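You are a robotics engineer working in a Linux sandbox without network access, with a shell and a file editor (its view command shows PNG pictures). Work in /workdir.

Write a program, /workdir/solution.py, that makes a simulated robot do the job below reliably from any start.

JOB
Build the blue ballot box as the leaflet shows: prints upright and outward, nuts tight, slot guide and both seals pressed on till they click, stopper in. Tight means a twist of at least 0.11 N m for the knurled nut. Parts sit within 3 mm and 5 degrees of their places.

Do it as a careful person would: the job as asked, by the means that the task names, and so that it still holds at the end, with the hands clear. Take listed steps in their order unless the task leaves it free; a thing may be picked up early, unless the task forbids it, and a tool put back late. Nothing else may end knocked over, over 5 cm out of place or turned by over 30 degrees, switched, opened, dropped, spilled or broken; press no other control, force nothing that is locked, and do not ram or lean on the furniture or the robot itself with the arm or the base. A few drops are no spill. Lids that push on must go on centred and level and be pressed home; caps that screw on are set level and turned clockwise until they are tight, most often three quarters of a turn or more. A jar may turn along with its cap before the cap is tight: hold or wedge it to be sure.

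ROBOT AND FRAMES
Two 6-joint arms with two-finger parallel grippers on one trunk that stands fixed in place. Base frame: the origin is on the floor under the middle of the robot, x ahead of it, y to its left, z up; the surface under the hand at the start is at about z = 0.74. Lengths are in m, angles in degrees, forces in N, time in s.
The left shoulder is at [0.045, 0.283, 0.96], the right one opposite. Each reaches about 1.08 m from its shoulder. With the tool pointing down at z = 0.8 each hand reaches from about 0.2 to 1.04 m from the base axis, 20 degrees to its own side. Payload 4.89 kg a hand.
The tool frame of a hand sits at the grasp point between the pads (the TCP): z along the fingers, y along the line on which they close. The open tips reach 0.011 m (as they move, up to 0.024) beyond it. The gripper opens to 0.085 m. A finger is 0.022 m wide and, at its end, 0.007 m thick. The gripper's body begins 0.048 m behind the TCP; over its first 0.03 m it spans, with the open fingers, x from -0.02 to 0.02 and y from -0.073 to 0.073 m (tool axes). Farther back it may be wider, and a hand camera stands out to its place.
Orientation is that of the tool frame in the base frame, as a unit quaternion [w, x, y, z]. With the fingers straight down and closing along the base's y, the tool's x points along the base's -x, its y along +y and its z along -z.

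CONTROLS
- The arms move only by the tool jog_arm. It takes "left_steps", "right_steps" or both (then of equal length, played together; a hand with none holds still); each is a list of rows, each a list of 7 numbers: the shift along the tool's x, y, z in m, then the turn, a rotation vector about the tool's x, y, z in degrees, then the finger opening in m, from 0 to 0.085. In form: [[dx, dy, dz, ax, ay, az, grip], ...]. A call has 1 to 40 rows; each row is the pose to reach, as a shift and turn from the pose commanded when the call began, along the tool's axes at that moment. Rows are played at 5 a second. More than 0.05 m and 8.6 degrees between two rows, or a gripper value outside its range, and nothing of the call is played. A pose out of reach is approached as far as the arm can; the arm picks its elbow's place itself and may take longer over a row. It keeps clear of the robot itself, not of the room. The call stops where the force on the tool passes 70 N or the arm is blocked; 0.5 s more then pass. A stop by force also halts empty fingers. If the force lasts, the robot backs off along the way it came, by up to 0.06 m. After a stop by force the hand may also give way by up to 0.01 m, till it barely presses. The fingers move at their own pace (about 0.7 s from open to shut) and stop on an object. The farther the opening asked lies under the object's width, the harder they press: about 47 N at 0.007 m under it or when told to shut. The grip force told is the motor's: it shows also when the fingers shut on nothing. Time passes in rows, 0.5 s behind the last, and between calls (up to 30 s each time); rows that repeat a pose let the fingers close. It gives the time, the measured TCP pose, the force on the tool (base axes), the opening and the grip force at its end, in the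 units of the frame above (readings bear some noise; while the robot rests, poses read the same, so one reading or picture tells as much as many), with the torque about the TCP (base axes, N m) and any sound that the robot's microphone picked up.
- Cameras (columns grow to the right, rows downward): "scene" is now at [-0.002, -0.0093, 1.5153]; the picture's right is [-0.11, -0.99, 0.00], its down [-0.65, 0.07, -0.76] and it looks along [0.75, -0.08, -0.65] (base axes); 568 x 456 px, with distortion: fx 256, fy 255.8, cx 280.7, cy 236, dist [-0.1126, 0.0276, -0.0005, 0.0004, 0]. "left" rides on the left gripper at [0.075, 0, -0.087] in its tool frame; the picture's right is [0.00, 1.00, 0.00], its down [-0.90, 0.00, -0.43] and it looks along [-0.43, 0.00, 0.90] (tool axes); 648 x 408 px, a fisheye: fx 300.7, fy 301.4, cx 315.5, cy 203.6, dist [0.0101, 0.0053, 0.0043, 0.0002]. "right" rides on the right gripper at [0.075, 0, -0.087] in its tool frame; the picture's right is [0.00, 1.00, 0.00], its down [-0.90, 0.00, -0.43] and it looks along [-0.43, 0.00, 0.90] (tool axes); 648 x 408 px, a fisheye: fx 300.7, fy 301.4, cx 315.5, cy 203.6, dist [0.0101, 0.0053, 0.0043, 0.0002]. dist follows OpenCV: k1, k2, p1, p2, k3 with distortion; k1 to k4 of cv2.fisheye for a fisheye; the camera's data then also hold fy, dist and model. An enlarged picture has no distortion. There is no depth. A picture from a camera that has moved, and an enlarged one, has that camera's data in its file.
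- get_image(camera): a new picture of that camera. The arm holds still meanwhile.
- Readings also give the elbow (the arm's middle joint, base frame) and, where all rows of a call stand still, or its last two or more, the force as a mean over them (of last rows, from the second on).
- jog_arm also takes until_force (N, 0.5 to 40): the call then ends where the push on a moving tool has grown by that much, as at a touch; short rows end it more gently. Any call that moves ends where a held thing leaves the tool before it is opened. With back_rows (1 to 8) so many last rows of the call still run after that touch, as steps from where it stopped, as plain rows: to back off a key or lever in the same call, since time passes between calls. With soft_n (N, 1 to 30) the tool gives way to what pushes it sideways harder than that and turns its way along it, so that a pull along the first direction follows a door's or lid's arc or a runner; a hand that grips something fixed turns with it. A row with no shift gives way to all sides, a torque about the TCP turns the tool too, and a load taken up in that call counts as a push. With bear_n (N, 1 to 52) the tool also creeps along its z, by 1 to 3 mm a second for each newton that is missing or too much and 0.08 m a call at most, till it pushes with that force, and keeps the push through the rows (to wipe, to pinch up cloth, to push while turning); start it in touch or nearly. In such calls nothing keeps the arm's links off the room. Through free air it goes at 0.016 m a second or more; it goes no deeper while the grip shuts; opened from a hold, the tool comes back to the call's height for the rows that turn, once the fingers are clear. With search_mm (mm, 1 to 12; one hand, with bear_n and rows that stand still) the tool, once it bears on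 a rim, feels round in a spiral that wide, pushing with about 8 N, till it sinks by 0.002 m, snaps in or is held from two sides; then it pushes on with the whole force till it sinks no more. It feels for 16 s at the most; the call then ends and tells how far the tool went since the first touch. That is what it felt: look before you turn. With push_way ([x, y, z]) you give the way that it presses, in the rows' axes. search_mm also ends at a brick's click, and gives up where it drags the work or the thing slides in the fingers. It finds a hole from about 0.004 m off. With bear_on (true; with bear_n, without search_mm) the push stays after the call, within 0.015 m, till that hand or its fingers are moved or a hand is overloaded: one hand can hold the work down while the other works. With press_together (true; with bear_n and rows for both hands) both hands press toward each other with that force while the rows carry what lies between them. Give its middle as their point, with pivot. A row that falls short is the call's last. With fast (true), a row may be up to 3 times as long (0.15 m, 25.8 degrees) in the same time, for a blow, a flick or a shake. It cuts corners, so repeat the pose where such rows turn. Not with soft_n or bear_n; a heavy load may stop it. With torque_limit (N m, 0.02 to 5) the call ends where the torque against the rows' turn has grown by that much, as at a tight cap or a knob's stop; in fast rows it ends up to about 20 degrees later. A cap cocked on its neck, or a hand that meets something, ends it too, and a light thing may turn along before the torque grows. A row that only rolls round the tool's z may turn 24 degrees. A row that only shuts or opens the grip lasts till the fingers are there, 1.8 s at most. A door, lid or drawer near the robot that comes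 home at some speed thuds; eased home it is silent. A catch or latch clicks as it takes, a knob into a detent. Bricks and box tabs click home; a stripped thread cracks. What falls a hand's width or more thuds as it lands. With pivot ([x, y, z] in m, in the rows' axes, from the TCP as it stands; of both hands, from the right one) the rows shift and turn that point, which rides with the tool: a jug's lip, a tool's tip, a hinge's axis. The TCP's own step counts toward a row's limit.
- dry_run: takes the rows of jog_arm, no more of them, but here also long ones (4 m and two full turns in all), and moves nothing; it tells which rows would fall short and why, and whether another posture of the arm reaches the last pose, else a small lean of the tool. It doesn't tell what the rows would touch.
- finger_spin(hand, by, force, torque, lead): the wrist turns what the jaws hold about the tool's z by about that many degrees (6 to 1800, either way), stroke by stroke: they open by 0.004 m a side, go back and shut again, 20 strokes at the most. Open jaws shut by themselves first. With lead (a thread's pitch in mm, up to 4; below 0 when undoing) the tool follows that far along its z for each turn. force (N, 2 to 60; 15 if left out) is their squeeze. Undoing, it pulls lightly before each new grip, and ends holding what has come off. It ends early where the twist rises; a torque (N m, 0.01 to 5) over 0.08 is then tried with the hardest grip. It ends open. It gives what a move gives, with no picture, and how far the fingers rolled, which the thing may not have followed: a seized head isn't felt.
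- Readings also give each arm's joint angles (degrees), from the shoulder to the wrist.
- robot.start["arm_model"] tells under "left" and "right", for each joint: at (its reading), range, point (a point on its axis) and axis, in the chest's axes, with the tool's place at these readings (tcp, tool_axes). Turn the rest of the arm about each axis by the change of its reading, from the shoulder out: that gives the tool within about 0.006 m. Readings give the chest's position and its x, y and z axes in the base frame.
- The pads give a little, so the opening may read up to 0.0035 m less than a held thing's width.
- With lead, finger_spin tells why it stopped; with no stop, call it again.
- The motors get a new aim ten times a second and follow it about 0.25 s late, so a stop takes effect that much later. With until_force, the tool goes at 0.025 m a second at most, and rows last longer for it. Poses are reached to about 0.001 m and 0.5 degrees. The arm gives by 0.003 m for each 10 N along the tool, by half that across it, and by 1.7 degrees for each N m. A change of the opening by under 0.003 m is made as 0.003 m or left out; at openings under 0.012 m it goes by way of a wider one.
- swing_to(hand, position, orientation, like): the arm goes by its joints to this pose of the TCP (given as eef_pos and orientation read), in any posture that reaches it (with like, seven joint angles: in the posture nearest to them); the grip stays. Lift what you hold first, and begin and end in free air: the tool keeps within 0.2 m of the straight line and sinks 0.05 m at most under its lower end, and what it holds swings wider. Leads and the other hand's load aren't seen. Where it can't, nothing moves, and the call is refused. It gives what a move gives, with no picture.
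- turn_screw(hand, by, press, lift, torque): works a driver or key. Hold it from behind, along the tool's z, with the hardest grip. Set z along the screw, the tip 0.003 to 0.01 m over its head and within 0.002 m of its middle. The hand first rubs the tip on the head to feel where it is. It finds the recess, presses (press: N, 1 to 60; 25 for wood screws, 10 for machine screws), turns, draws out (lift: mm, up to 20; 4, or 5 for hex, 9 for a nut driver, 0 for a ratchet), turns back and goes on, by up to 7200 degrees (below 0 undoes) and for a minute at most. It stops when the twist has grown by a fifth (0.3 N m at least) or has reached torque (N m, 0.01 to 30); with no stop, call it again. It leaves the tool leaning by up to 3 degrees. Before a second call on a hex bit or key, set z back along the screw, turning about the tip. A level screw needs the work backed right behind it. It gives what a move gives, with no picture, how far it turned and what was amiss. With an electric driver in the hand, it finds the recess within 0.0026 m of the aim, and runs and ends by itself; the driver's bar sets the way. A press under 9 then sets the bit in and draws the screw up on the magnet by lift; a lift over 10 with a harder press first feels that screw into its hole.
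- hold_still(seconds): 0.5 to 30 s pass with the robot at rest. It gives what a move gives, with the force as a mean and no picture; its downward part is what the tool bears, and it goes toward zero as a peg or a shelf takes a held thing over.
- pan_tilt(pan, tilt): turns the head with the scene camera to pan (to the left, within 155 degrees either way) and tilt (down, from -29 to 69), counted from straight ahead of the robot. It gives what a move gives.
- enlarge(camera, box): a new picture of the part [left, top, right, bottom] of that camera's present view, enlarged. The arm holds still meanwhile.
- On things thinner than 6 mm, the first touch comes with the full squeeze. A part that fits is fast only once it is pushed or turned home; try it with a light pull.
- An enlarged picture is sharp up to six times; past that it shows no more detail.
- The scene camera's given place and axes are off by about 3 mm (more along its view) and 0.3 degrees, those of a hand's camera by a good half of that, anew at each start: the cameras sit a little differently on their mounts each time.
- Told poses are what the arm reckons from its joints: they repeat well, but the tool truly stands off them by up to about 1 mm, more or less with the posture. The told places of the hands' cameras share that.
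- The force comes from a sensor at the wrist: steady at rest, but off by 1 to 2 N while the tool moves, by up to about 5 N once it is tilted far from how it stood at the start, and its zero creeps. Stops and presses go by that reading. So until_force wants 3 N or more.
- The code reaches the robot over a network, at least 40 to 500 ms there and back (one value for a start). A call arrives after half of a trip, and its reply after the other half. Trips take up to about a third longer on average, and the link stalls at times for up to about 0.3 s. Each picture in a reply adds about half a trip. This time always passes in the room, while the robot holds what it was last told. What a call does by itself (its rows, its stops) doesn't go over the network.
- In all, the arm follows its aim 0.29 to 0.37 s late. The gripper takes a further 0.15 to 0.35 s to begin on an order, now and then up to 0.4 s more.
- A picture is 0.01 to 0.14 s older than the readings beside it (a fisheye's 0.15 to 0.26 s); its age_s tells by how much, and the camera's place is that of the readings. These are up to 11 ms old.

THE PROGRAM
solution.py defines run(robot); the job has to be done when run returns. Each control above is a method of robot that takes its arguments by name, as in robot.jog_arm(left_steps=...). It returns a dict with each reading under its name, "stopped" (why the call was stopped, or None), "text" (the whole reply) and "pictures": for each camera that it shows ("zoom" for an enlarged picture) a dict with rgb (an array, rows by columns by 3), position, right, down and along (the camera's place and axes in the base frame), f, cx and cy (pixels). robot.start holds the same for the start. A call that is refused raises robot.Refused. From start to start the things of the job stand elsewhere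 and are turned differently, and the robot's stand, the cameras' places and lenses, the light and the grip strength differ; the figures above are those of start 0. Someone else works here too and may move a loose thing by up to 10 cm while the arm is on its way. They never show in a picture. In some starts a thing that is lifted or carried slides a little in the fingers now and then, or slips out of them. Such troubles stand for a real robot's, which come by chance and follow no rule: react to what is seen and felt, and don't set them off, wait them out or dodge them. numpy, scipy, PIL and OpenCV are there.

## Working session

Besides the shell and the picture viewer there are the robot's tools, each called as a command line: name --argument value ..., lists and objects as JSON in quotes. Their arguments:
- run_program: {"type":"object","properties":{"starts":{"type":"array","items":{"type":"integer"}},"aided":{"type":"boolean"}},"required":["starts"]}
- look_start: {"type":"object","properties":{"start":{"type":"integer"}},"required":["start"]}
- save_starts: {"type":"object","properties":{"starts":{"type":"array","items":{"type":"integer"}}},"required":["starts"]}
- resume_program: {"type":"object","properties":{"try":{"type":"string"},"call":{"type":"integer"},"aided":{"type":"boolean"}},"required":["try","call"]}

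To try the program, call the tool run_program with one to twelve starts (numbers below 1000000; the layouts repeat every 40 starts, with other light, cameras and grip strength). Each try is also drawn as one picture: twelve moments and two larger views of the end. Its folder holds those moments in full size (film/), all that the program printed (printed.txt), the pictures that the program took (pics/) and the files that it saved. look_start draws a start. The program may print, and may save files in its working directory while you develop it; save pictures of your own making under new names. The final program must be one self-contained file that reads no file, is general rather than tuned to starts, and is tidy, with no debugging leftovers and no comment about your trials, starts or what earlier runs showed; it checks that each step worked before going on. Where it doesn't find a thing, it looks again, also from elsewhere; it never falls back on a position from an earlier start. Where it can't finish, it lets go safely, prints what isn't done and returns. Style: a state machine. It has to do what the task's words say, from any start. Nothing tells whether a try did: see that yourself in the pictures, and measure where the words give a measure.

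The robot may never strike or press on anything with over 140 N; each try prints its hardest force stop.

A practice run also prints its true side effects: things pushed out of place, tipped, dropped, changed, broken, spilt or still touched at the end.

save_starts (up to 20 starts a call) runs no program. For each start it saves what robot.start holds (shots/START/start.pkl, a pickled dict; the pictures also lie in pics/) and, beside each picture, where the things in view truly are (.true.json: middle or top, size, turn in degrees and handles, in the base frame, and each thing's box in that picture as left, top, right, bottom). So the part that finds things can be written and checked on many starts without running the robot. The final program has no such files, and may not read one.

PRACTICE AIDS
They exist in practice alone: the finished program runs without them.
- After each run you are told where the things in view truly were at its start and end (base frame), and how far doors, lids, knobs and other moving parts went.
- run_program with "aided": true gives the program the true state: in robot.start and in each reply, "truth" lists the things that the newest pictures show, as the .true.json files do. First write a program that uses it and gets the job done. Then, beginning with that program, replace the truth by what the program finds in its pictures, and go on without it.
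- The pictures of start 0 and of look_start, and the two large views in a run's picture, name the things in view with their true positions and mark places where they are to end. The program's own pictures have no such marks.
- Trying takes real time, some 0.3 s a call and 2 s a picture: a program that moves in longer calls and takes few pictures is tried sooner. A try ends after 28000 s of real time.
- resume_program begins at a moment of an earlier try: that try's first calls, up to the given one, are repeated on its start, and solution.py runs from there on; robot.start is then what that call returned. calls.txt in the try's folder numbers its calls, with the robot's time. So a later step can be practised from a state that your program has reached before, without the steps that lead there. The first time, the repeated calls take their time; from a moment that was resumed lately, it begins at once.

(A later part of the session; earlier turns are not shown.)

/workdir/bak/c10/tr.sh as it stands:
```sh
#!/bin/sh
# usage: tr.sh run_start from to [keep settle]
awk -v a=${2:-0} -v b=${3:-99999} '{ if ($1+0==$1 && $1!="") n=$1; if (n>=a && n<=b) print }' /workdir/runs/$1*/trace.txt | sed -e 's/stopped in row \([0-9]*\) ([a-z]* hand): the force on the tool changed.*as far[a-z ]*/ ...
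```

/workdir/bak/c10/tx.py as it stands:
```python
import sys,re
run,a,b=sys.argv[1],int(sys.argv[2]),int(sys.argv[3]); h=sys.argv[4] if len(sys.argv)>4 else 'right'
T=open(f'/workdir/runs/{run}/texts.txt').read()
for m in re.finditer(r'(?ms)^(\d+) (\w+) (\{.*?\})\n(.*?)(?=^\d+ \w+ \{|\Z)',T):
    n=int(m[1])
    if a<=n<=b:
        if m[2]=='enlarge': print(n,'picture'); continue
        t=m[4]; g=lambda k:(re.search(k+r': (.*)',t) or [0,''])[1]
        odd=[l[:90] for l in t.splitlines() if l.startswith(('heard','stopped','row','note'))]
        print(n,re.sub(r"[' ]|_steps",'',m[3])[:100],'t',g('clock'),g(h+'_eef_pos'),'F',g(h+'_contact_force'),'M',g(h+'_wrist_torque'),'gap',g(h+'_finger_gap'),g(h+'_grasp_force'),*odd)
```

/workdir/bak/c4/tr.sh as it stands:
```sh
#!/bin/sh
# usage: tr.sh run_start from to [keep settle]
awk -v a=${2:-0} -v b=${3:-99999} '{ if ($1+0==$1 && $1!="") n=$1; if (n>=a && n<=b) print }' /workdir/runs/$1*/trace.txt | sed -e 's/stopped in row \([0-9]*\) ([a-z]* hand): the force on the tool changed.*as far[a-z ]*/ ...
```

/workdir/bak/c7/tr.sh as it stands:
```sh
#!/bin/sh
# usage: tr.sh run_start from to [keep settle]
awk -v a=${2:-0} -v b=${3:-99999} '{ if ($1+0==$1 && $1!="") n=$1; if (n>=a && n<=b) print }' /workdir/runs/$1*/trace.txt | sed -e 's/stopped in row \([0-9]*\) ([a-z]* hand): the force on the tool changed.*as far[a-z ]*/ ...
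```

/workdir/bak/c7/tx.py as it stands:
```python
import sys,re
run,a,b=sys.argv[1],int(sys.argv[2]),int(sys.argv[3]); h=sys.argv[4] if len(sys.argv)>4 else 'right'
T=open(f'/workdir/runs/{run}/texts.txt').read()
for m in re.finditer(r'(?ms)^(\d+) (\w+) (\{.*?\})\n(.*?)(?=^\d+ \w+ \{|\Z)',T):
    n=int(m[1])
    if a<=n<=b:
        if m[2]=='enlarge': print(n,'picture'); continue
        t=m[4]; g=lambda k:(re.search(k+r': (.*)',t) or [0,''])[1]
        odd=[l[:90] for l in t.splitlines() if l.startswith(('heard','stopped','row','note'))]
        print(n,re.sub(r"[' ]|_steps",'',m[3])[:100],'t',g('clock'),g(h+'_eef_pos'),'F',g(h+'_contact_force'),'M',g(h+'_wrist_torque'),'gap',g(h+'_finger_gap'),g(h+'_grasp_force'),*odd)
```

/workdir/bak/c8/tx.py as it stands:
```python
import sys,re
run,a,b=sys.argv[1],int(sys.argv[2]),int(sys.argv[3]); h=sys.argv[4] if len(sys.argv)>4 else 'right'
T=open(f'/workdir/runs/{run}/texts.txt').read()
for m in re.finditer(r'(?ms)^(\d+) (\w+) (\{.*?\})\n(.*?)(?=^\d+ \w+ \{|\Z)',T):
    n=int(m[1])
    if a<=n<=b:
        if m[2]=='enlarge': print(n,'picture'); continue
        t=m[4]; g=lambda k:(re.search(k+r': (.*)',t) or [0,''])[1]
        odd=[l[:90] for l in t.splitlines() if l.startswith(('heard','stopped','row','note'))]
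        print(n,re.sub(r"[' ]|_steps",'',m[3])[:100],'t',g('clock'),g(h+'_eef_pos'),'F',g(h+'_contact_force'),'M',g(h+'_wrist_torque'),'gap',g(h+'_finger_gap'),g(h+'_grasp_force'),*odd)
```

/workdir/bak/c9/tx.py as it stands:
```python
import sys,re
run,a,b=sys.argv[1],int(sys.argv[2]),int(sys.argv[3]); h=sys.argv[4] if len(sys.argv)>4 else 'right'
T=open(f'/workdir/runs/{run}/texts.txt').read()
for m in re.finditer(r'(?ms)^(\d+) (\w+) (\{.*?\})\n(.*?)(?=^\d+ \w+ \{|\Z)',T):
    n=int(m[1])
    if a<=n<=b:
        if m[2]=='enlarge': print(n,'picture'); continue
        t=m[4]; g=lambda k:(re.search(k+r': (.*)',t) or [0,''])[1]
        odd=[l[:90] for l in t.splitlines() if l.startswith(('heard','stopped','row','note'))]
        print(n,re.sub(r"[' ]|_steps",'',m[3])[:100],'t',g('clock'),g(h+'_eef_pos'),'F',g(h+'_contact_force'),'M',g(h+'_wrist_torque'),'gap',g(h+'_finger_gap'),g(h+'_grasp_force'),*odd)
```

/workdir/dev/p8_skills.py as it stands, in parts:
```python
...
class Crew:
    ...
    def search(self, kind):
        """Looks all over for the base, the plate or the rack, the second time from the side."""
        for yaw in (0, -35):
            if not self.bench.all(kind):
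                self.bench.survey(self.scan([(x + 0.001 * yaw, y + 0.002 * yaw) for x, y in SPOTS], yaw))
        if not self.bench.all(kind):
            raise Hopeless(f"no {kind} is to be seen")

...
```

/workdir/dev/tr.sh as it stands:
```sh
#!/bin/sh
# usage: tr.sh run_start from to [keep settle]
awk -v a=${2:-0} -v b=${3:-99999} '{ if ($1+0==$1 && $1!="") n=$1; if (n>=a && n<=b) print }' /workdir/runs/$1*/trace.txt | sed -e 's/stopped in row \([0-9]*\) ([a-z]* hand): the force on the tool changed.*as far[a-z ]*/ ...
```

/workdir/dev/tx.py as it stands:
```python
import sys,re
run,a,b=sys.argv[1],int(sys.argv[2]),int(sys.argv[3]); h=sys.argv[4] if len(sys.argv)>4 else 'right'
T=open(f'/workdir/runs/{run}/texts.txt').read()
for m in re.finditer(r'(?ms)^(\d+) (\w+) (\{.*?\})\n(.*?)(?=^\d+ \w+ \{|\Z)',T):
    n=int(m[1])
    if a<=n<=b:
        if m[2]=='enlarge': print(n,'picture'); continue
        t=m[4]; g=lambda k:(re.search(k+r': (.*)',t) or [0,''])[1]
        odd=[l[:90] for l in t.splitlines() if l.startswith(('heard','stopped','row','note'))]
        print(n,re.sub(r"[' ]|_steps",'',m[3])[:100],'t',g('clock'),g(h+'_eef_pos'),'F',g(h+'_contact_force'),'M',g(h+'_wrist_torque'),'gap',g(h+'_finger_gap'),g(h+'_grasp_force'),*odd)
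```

View /workdir/runs/035_start3011/film.png

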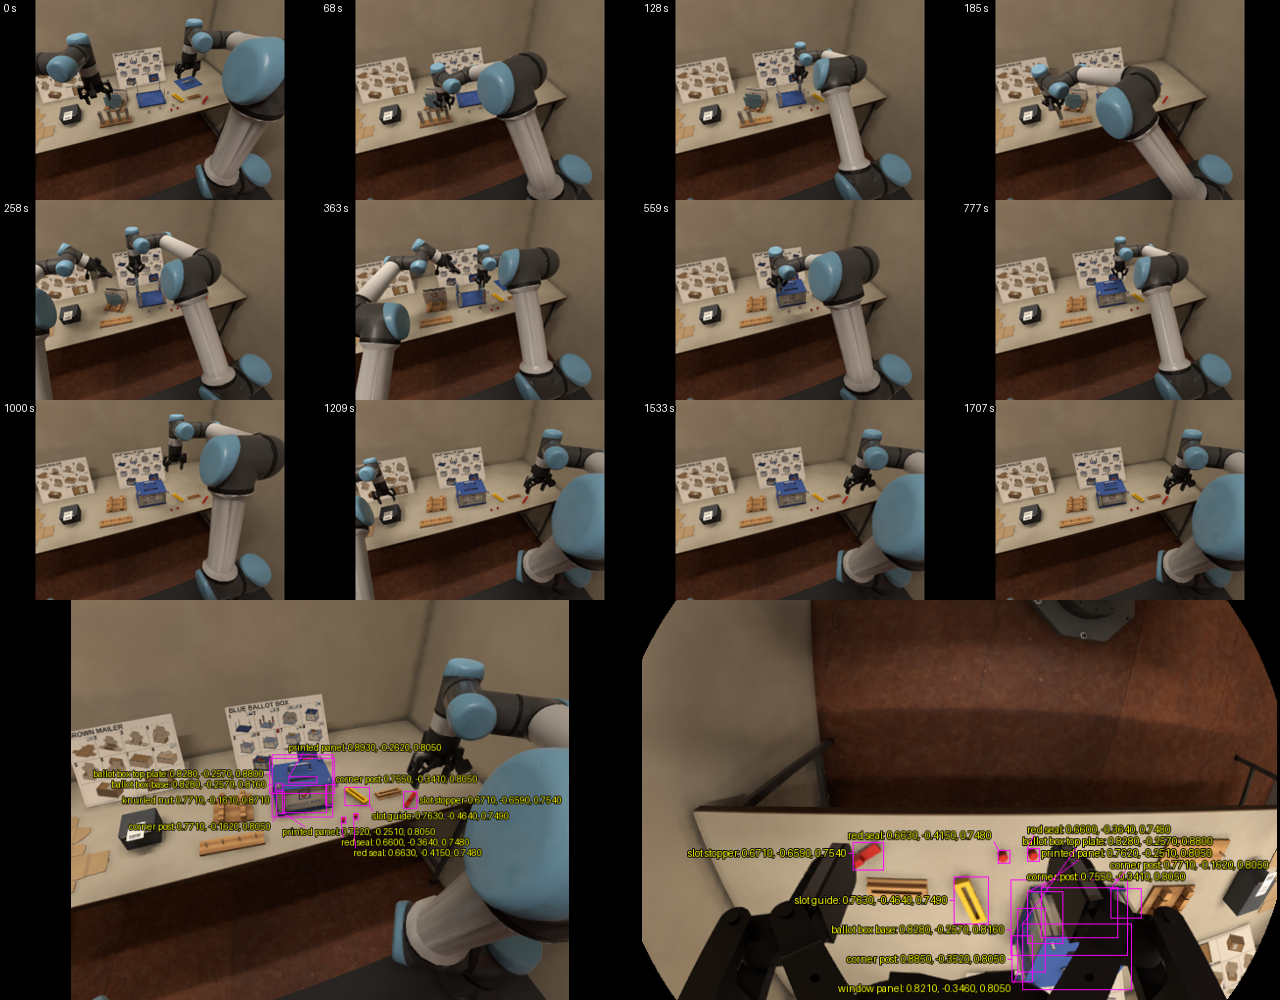

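```bash
cd /workdir && python3 - <<'E'
import glob,re,collections,numpy as np
rows=[]
for f in sorted(glob.glob('runs/0*/trace.txt')):
    run=f.split('/')[1]
    if int(run[:3]) not in (23,24,25,34,35): continue
    kind=None; last=None
    for l in open(f):
        m=re.search(r'stand_by (\w+) (\w+) at .* tilt (\d+)',l)
        if m: kind,tilt=m.group(2),int(m.group(3))
        m=re.search(r'(pinch|close_on) -> gap ([\d.]+)',l)
        if m and kind and float(m.group(2))>0: last=[run,kind,tilt,float(m.group(2))*1000,False]; rows.append(last)
        if 'TROUBLE' in l and 'left the fingers' in l and last: last[4]=True
for k in ('post','nut','seal','guide','stopper','top','window','printed'):
    r=[x for x in rows if x[1]==k]
    if r: print(k,len(r),'gap pct',np.percentile([x[3] for x in r],[0,5,25,50,75,100]).round(1),'lost:',[(x[0][2:3]+x[0][9:],x[2],round(x[3],1)) for x in r if x[4]])
print([(x[2],round(x[3],1)) for x in rows if x[0]=='035_start3011' and x[1] in('nut','post')])
E
```

```text
post 98 gap pct [21.8 21.9 22.  22.  22.1 22.1] lost: [('42033', 0, 22.0), ('42035', 10, 22.1)]
nut 105 gap pct [18.3 18.3 18.5 19.5 19.9 20.2] lost: [('42018', 10, 20.0), ('42030', 0, 18.5), ('53010', 0, 18.3), ('53011', 10, 18.3)]
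seal 50 gap pct [15.2 15.3 15.6 15.6 15.9 16.1] lost: []
guide 31 gap pct [27.9 27.9 27.9 28.  28.1 28.1] lost: [('42035', 0, 28.1)]
stopper 26 gap pct [11.9 11.9 12.  12.  12.  34.1] lost: [('53010', 0, 12.0)]
top 24 gap pct [8.6 8.7 8.8 8.8 8.8 9. ] lost: []
window 99 gap pct [2.6 2.6 2.7 2.9 3.2 5.5] lost: [('53004', 40, 2.9), ('53005', 40, 2.6), ('53009', 40, 3.3)]
printed 97 gap pct [ 2.6  2.6  2.7  2.8  2.9 14. ] lost: [('42018', 40, 2.8)]
[(0, 22.0), (0, 22.0), (0, 22.0), (10, 22.0), (10, 20.0), (20, 18.3), (10, 18.3)]
```

```bash
cd /workdir && dev/tr.sh 035_start3002 490 510; python3 dev/tx.py 035_start3002 496 504 | cut -c1-260; echo; dev/tr.sh 035_start3009 462 505;  echo; dev/tr.sh 035_start3010 146 172 zzz
```

```text
 490 1271.8 ! right row 6 (right hand): touch [-0.4 -1.2 1.4] z 0.8914 gap 0.0281
 490 1271.8 insert -> [0.4 -0.1 1.4] [0.1 -0.3 -0.4]
 493 1275.5 see v127 guide [0.93] [0.3 0.2 0.1] [-0. -0. -0.1]
 493 1275.5 press_home []
 496 1283.1 ! right row 13 (right hand): touch [-0.6 -1.4 1.9] z 0.9018 gap 0.0129
 498 1289.5 ! right heard: snap [-9. -2.9 37.8] z 0.9003 gap 0.0121
 499 1290.8 ! right row 4 (right hand): the held thing left the tool [-0.5 -0.8 0.7] z 0.9311 gap 0.0133
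 499 1290.8 TROUBLE the right hand was held up on its way | arrive < shift < press_home < fit_next < step
 499 1290.8 == RECOVER wall 2046 cpu 172
 501 1294.5 == GUIDE wall 2048 cpu 172
 501 1294.5 press_home ['heard: snap']
 504 1301.4 ! right row 14 (right hand): touch [-0.3 -2.2 2.2] z 0.9006 gap 0.0133
 505 1303.3 press_home -> ['heard: snap']
 505 1303.3 == GUIDE wall 2056 cpu 172
 505 1303.3 == STOPPER wall 2056 cpu 173
 505 1303.3 stand_by right stopper at 0.7038 -0.4674 0.7400 yaw 62.37 lean 0.00 tilt 0 spare 14
 507 1307.8 see v128 stopper [0.93] [-0.1 -0. -0.6] [0.1 -0.1 -0. ]
 509 1314.7 pinch -> gap 0.0121
496 {right:(14,[0.0,0.0,0.03,0.0,0.0,0.0,0.013]),until_force:4} t 1283.1 [0.7859, -0.2407, 0.9018] F [-0.6, -1.4, 1.9] M [0.19, -0.09, -0.02] gap 0.0129 0.0 stopped in row 13 (right hand): the force on the tool changed by as much as was asked; the
497 {right:(10,[0.0,0.0,0.0,0.0,0.0,0.0,0.013]),bear_n:24} t 1286.0 [0.7864, -0.2406, 0.9015] F [-5.4, -2.1, 24.0] M [0.09, -0.02, -0.01] gap 0.0133 2.0
498 {right:(10,[0.0,0.0,0.0,0.0,0.0,0.0,0.013]),bear_n:38} t 1289.5 [0.7857, -0.2408, 0.9003] F [-9.0, -2.9, 37.8] M [0.05, 0.14, 0.02] gap 0.0121 7.9 heard: snap
499 {right:(5,[-0.0006,-0.0002,-0.0517,-0.0989,0.0579,0.1944,0.013])} t 1290.8 [0.7865, -0.2417, 0.9311] F [-0.5, -0.8, 0.7] M [0.1, -0.08, 0.0] gap 0.0133 0.1 stopped in row 4 (right hand): the held thing left the tool; the commanded pose is now the
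500 {right:(2,[0.0,0.0,0.0,0.0,0.0,0.0,0.0213])} t 1292.5 [0.7865, -0.2416, 0.9313] F [-0.6, -0.4, 0.5] M [0.05, -0.11, 0.01] gap 0.0211 0.1
501 {right:(6,[0.0,0.0,-0.07,0.0,0.0,0.0,0.0213])} t 1294.5 [0.7869, -0.2416, 1.0015] F [-0.3, -0.9, 0.4] M [0.11, -0.08, -0.01] gap 0.0211 0.0
502 {right:(2,[0.0,0.0,0.0,0.0,0.0,0.0,0.013])} t 1296.2 [0.7869, -0.2416, 1.0014] F [-0.2, -1.3, 0.6] M [0.16, -0.06, -0.02] gap 0.0133 0.2
503 {right:(4,[0.0006,-0.0004,0.0741,-0.2725,-0.2387,0.1944,0.013])} t 1297.9 [0.7854, -0.2414, 0.9272] F [-1.0, -0.9, 0.6] M [0.11, -0.18, 0.02] gap 0.0133 0.1
504 {right:(14,[0.0,0.0,0.03,0.0,0.0,0.0,0.013]),until_force:4} t 1301.4 [0.7856, -0.241, 0.9006] F [-0.3, -2.2, 2.2] M [0.31, -0.06, 0.01] gap 0.0133 0.1 stopped in row 14 (right hand): the force on the tool changed by as much as was asked; the

 462 1253.1 press_home -> ['heard: snap']
 462 1253.1 == SEALS wall 1931 cpu 203
 462 1253.1 stand_by right seal at 0.7214 -0.6320 0.7398 yaw 179.99 lean 0.01 tilt 0 spare 14
 465 1259.2 see v125 seal [] [0.2 0.3 0.2] [-0. -0. -0.]
 467 1265.5 pinch -> gap 0.0158
 470 1270.9 see v126 top [0.88] [-0.1 -0.4 -0.5] [-0.1 0. -0.2]
 471 1270.9 see v127 other [0.35, 0.34, 0.39] NONE
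 471 1270.9 TROUBLE the seal can't be made out in the fingers | measure_load < own_look < align < fit < fit_next < step
 471 1270.9 == RECOVER wall 1953 cpu 205
 472 1276.4 set_down 0.8853 -0.3200 0.7400 yaw -150.11 lean 0.00
 477 1292.9 find_again seal
 477 1292.9 hunt seal [0.8853 -0.32 ]
 479 1295.4 fallen seal ['v128'] hints 1 1.18 0.9001 -0.3174 0.7480 yaw 56.89 lean 90.00 cpu 1.0
 479 1295.4 inspect seal 0.9001 -0.3174 0.7480 yaw 56.89 lean 90.00
 485 1309.3 fallen seal ['v129', 'v130', 'v131'] hints 2 0.64 0.9009 -0.3174 0.7479 yaw -124.87 lean 90.00 cpu 4.1
 485 1309.3 inspect -> 0.9009 -0.3174 0.7479 yaw -124.87 lean 90.00
 485 1309.3 hunt -> 0.9009 -0.3174 0.7479 yaw -124.87 lean 90.00
 485 1309.3 == SEALS wall 1992 cpu 213
 485 1309.3 put_aside seal 0.9009 -0.3174 0.7479 yaw -124.87 lean 90.00
 485 1309.3 stand_by right seal at 0.9009 -0.3174 0.7479 yaw -124.87 lean 90.00 tilt 0 spare 14
 487 1319.2 see v132 seal [0.81, 0.81] [0.1 0.2 -0.5] [-0.2 0.2 0.3]
 489 1326.2 pinch -> gap 0.0152
 490 1328.1 set_down 0.8838 -0.3916 0.7520 yaw -79.87 lean 90.00
 492 1332.8 see v133 other [0.79, 0.8] [0.1 -0.2 0.2] [-0. -0. 0.1]
 496 1342.2 inspect seal 0.8838 -0.3916 0.7520 yaw -79.87 lean 90.00
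 502 1352.2 fallen seal ['v134', 'v135', 'v136'] hints 1 0.62 0.8818 -0.3917 0.7480 yaw -82.09 lean 89.97 cpu 3.6
 502 1352.2 inspect -> 0.8818 -0.3917 0.7480 yaw -82.09 lean 89.97
 502 1352.2 put_aside seal 0.8818 -0.3917 0.7480 yaw -82.09 lean 89.97
 502 1352.2 stand_by right seal at 0.8818 -0.3917 0.7480 yaw -82.09 lean 89.97 tilt 45 spare 14
 504 1360.7 see v137 seal [0.96] [0.1 0. -0.9] [0.1 0. 0.3]

 146 364.0 see v40 base [0.89] [0.3 -0.4 0.4] [-0.1 0.1 -0.1]
 147 364.0 see v41 other [0.78, 0.78] [0.4 -0.7 0. ] [0.2 0.1 -0.1]
 149 370.2 see v42 other [0.85] [1.5 1.1 -0.6] [-0. 0. 0.2]
 149 370.2 see v42 other [] [-0.5 -0.3 0.7] [0. -0. 0.]
 151 375.5 settle -> [-0.2 -0.2 -0.4] [-0. 0.1 0.2]
 154 385.1 ! right row 5 (right hand): touch [-0.4 0.3 1.2] z 0.8674 gap 0.0027
 155 387.3 ! right row 7 (right hand): touch [-0.5 0.3 0.7] z 0.8673 gap 0.0027
 156 389.7 TROUBLE the window sticks on its way down | insert < fit < fit_next < step
 156 389.7 == RECOVER wall 584 cpu 70
 158 398.8 == RACK wall 603 cpu 70
 158 398.8 == PANELS wall 603 cpu 70
 160 401.2 see v43 base [0.94] [-0.2 0.4 0.4] [-0.1 0.1 -0. ]
 161 401.2 see v44 other [0.86] [-0.2 0.3 0. ] [0.1 0. 0.2]
 164 409.2 see v45 other [0.83] [1.5 1. -0.7] [-0. 0. 0.2]
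 164 409.2 see v45 other [0.95] [0.2 0.1 -4. ] [0.1 -0.1 -0. ]
 166 413.4 see v46 other [0.84, 0.84] [0.1 -0.3 -0. ] [0. 0. -0.1]
 168 415.6 see v47 other [0.82] [1.8 0.7 -0.4] [-0. 0. 0.2]
 168 415.6 see v47 other [] [-0.3 -0.2 -0.2] [0.1 -0.1 -0. ]
 170 420.8 settle -> [0.1 -0. -0. ] [-0.3 0.2 -0.3]
```

```bash
cd /workdir && export OMP_NUM_THREADS=1 && python3 dev/lv.py 035_start3009:127 035_start3009:122 035_start3009:127:r; grep -n "see v12[0-9]" runs/035_start3009/trace.txt | cut -c1-120
```

```text
257: 443 1211.7    see v120 seal [] [ 0.4 -0.4 -0.1] [ 0. -0.  0.]
259: 448 1224.3    see v121 top [0.8, 0.8] [ 0.   0.6 -0.4] [0.1 0.  0.3]
260: 449 1224.3    see v122 other [0.92] [ 0.2  0.2 -0.2] [-0.  -0.1  0. ]
261: 450 1224.3    see v123 other [0.82] [ 1.  -0.3  0.1] [ 0.  0. -0.]
264: 456 1239.0    see v124 seal [] [-0.1  0.2 -0.7] [ 0. -0.  0.]
271: 465 1259.2    see v125 seal [] [0.2 0.3 0.2] [-0. -0. -0.]
273: 470 1270.9    see v126 top [0.88] [-0.1 -0.4 -0.5] [-0.1  0.  -0.2]
274: 471 1270.9    see v127 other [0.35, 0.34, 0.39] NONE
```

View /tmp/m.png

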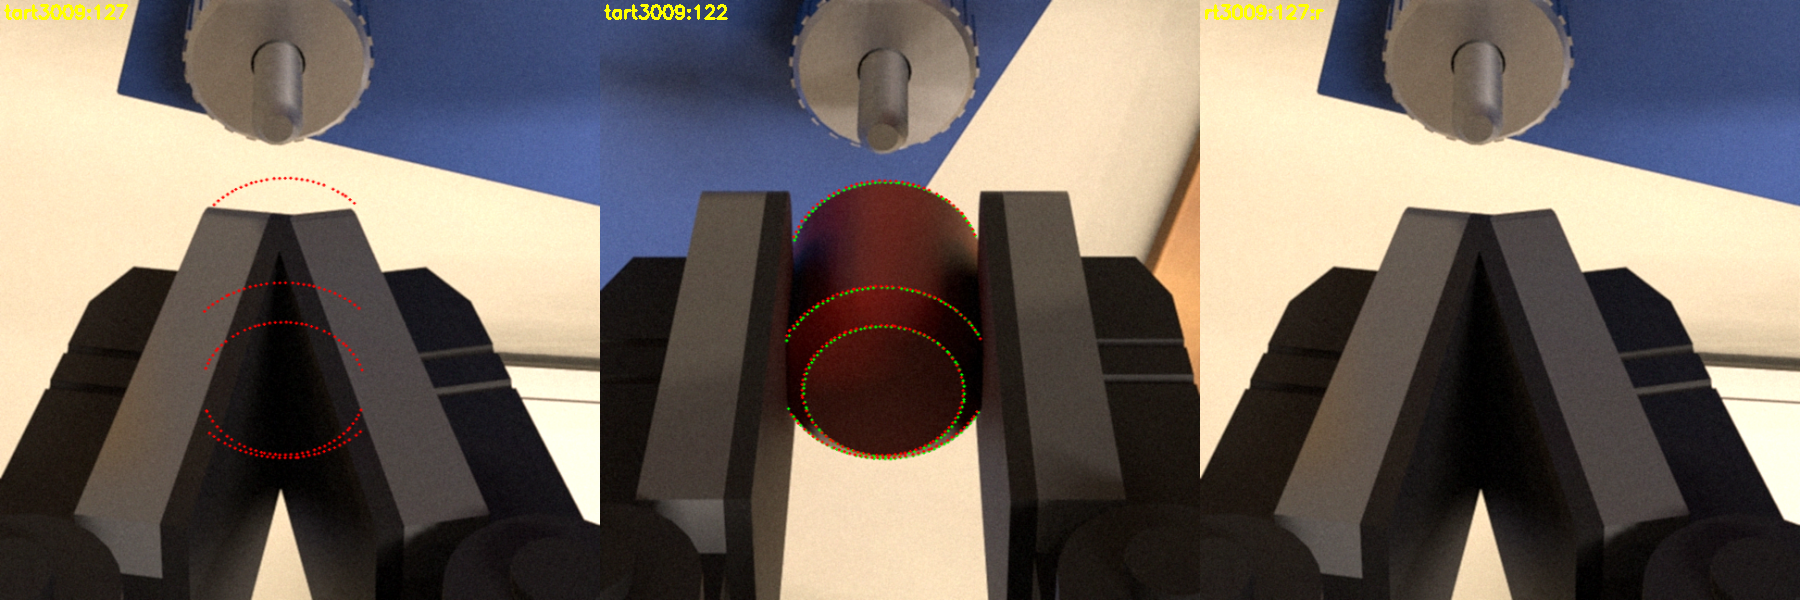

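```bash
cd /workdir && python3 dev/tx.py 035_start3009 467 479 | cut -c1-230; grep -h -c "thud" runs/03[45]*/texts.txt | tr '\n' ' '; echo; grep -H "thud" runs/03[45]*/trace.txt | cut -c1-170
```

```text
467 {right:(2,[0.0,0.0,0.0,0.0,0.0,0.0,0.0])} t 1265.5 [0.7221, -0.6318, 0.7685] F [0.3, 0.3, 0.6] M [-0.03, 0.03, 0.0] gap 0.0158 38.9
468 {right:(5,[-0.0,-0.0,-0.025,0.0,0.0,0.0,0.0])} t 1267.4 [0.7222, -0.6318, 0.7933] F [0.6, 0.2, -0.3] M [-0.03, 0.06, -0.03] gap 0.0158 39.0
469 {right:(13,[0.1083,0.385,-0.1499,0.0173,0.1498,-29.7577,0.0])} t 1270.9 [0.8199, -0.2443, 0.9442] F [0.4, 0.3, -0.2] M [-0.04, 0.04, -0.01] gap 0.0132 32.9
470 picture
471 picture
472 {right:(8,[0.0005,-0.0002,-0.057,-0.3531,-0.2498,-0.0211,0.0])} t 1276.4 [0.8198, -0.2446, 1.0017] F [-0.3, 0.0, 0.1] M [0.01, -0.05, -0.02] gap 0.0132 32.9
473 {right:(8,[-0.0658,-0.0767,0.2061,0.3531,0.2498,0.0014,0.0])} t 1280.8 [0.886, -0.3199, 0.7945] F [0.6, 0.5, 0.1] M [-0.08, 0.07, 0.01] gap 0.0132 32.6
474 {right:(20,[-0.0,0.0,0.02,0.0,0.0,0.0,0.0]),until_force:4} t 1285.6 [0.8864, -0.3199, 0.7751] F [0.2, 0.4, 0.4] M [-0.05, 0.03, 0.01] gap 0.0132 33.2
475 {right:(12,[-0.0,0.0,0.012,0.0,0.0,0.0,0.0]),until_force:4} t 1289.0 [0.8865, -0.3203, 0.7634] F [0.2, -0.3, 1.6] M [0.05, 0.05, 0.01] gap 0.0132 32.9
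476 {right:(2,[0.0,0.0,0.0,0.0,0.0,0.0,0.0382])} t 1290.8 [0.8865, -0.3203, 0.7634] F [0.4, 0.0, 0.0] M [0.02, 0.04, 0.0] gap 0.038 0.1
477 {right:(6,[0.0,0.0,-0.07,0.0,0.0,0.0,0.0382])} t 1292.9 [0.8866, -0.3202, 0.8329] F [0.5, 0.1, 0.2] M [-0.02, 0.06, -0.02] gap 0.038 0.1
478 {right:(8,[0.0739,0.0007,-0.2175,-0.0191,-5.2524,-0.2297,0.085])} t 1295.4 [0.8121, -0.3193, 1.0504] F [0.9, -0.1, -0.3] M [0.03, 0.11, -0.01] gap 0.0851 0.1
479 picture
1 0 0 0 0 0 0 0 0 1 0 0 0 0 0 0 0 0 0 0 0 0 2 2 
runs/034_start2018/trace.txt: 379 1012.9      ! right heard: thud; row 7 (right hand): the held thing left the tool [ 1.   0.8 -0.3] z 0.9348 gap 0.0
runs/034_start2035/trace.txt: 524 1439.8      ! right heard: thud; row 6 (right hand): the held thing left the tool [ 0.3 -0.5  0. ] z 0.9572 gap 0.0
runs/035_start3010/trace.txt: 409 1106.9      ! right heard: thud; row 11 (right hand): the held thing left the tool [-1.7  0.3 -1.3] z 0.9529 gap 0.0
runs/035_start3010/trace.txt: 542 1489.8      ! right heard: thud; row 8 (right hand): the held thing left the tool [-1.1 -0.5 -0.9] z 0.9689 gap 0.0
runs/035_start3011/trace.txt: 334  812.0      ! right heard: thud; row 8 (right hand): the held thing left the tool [ 0.  -0.6  0.4] z 0.9347 gap 0.0
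runs/035_start3011/trace.txt: 335  813.3      ! right heard: thud, thud [ 0.  -0.4  0.7] z 0.9349 gap 0.0127
```

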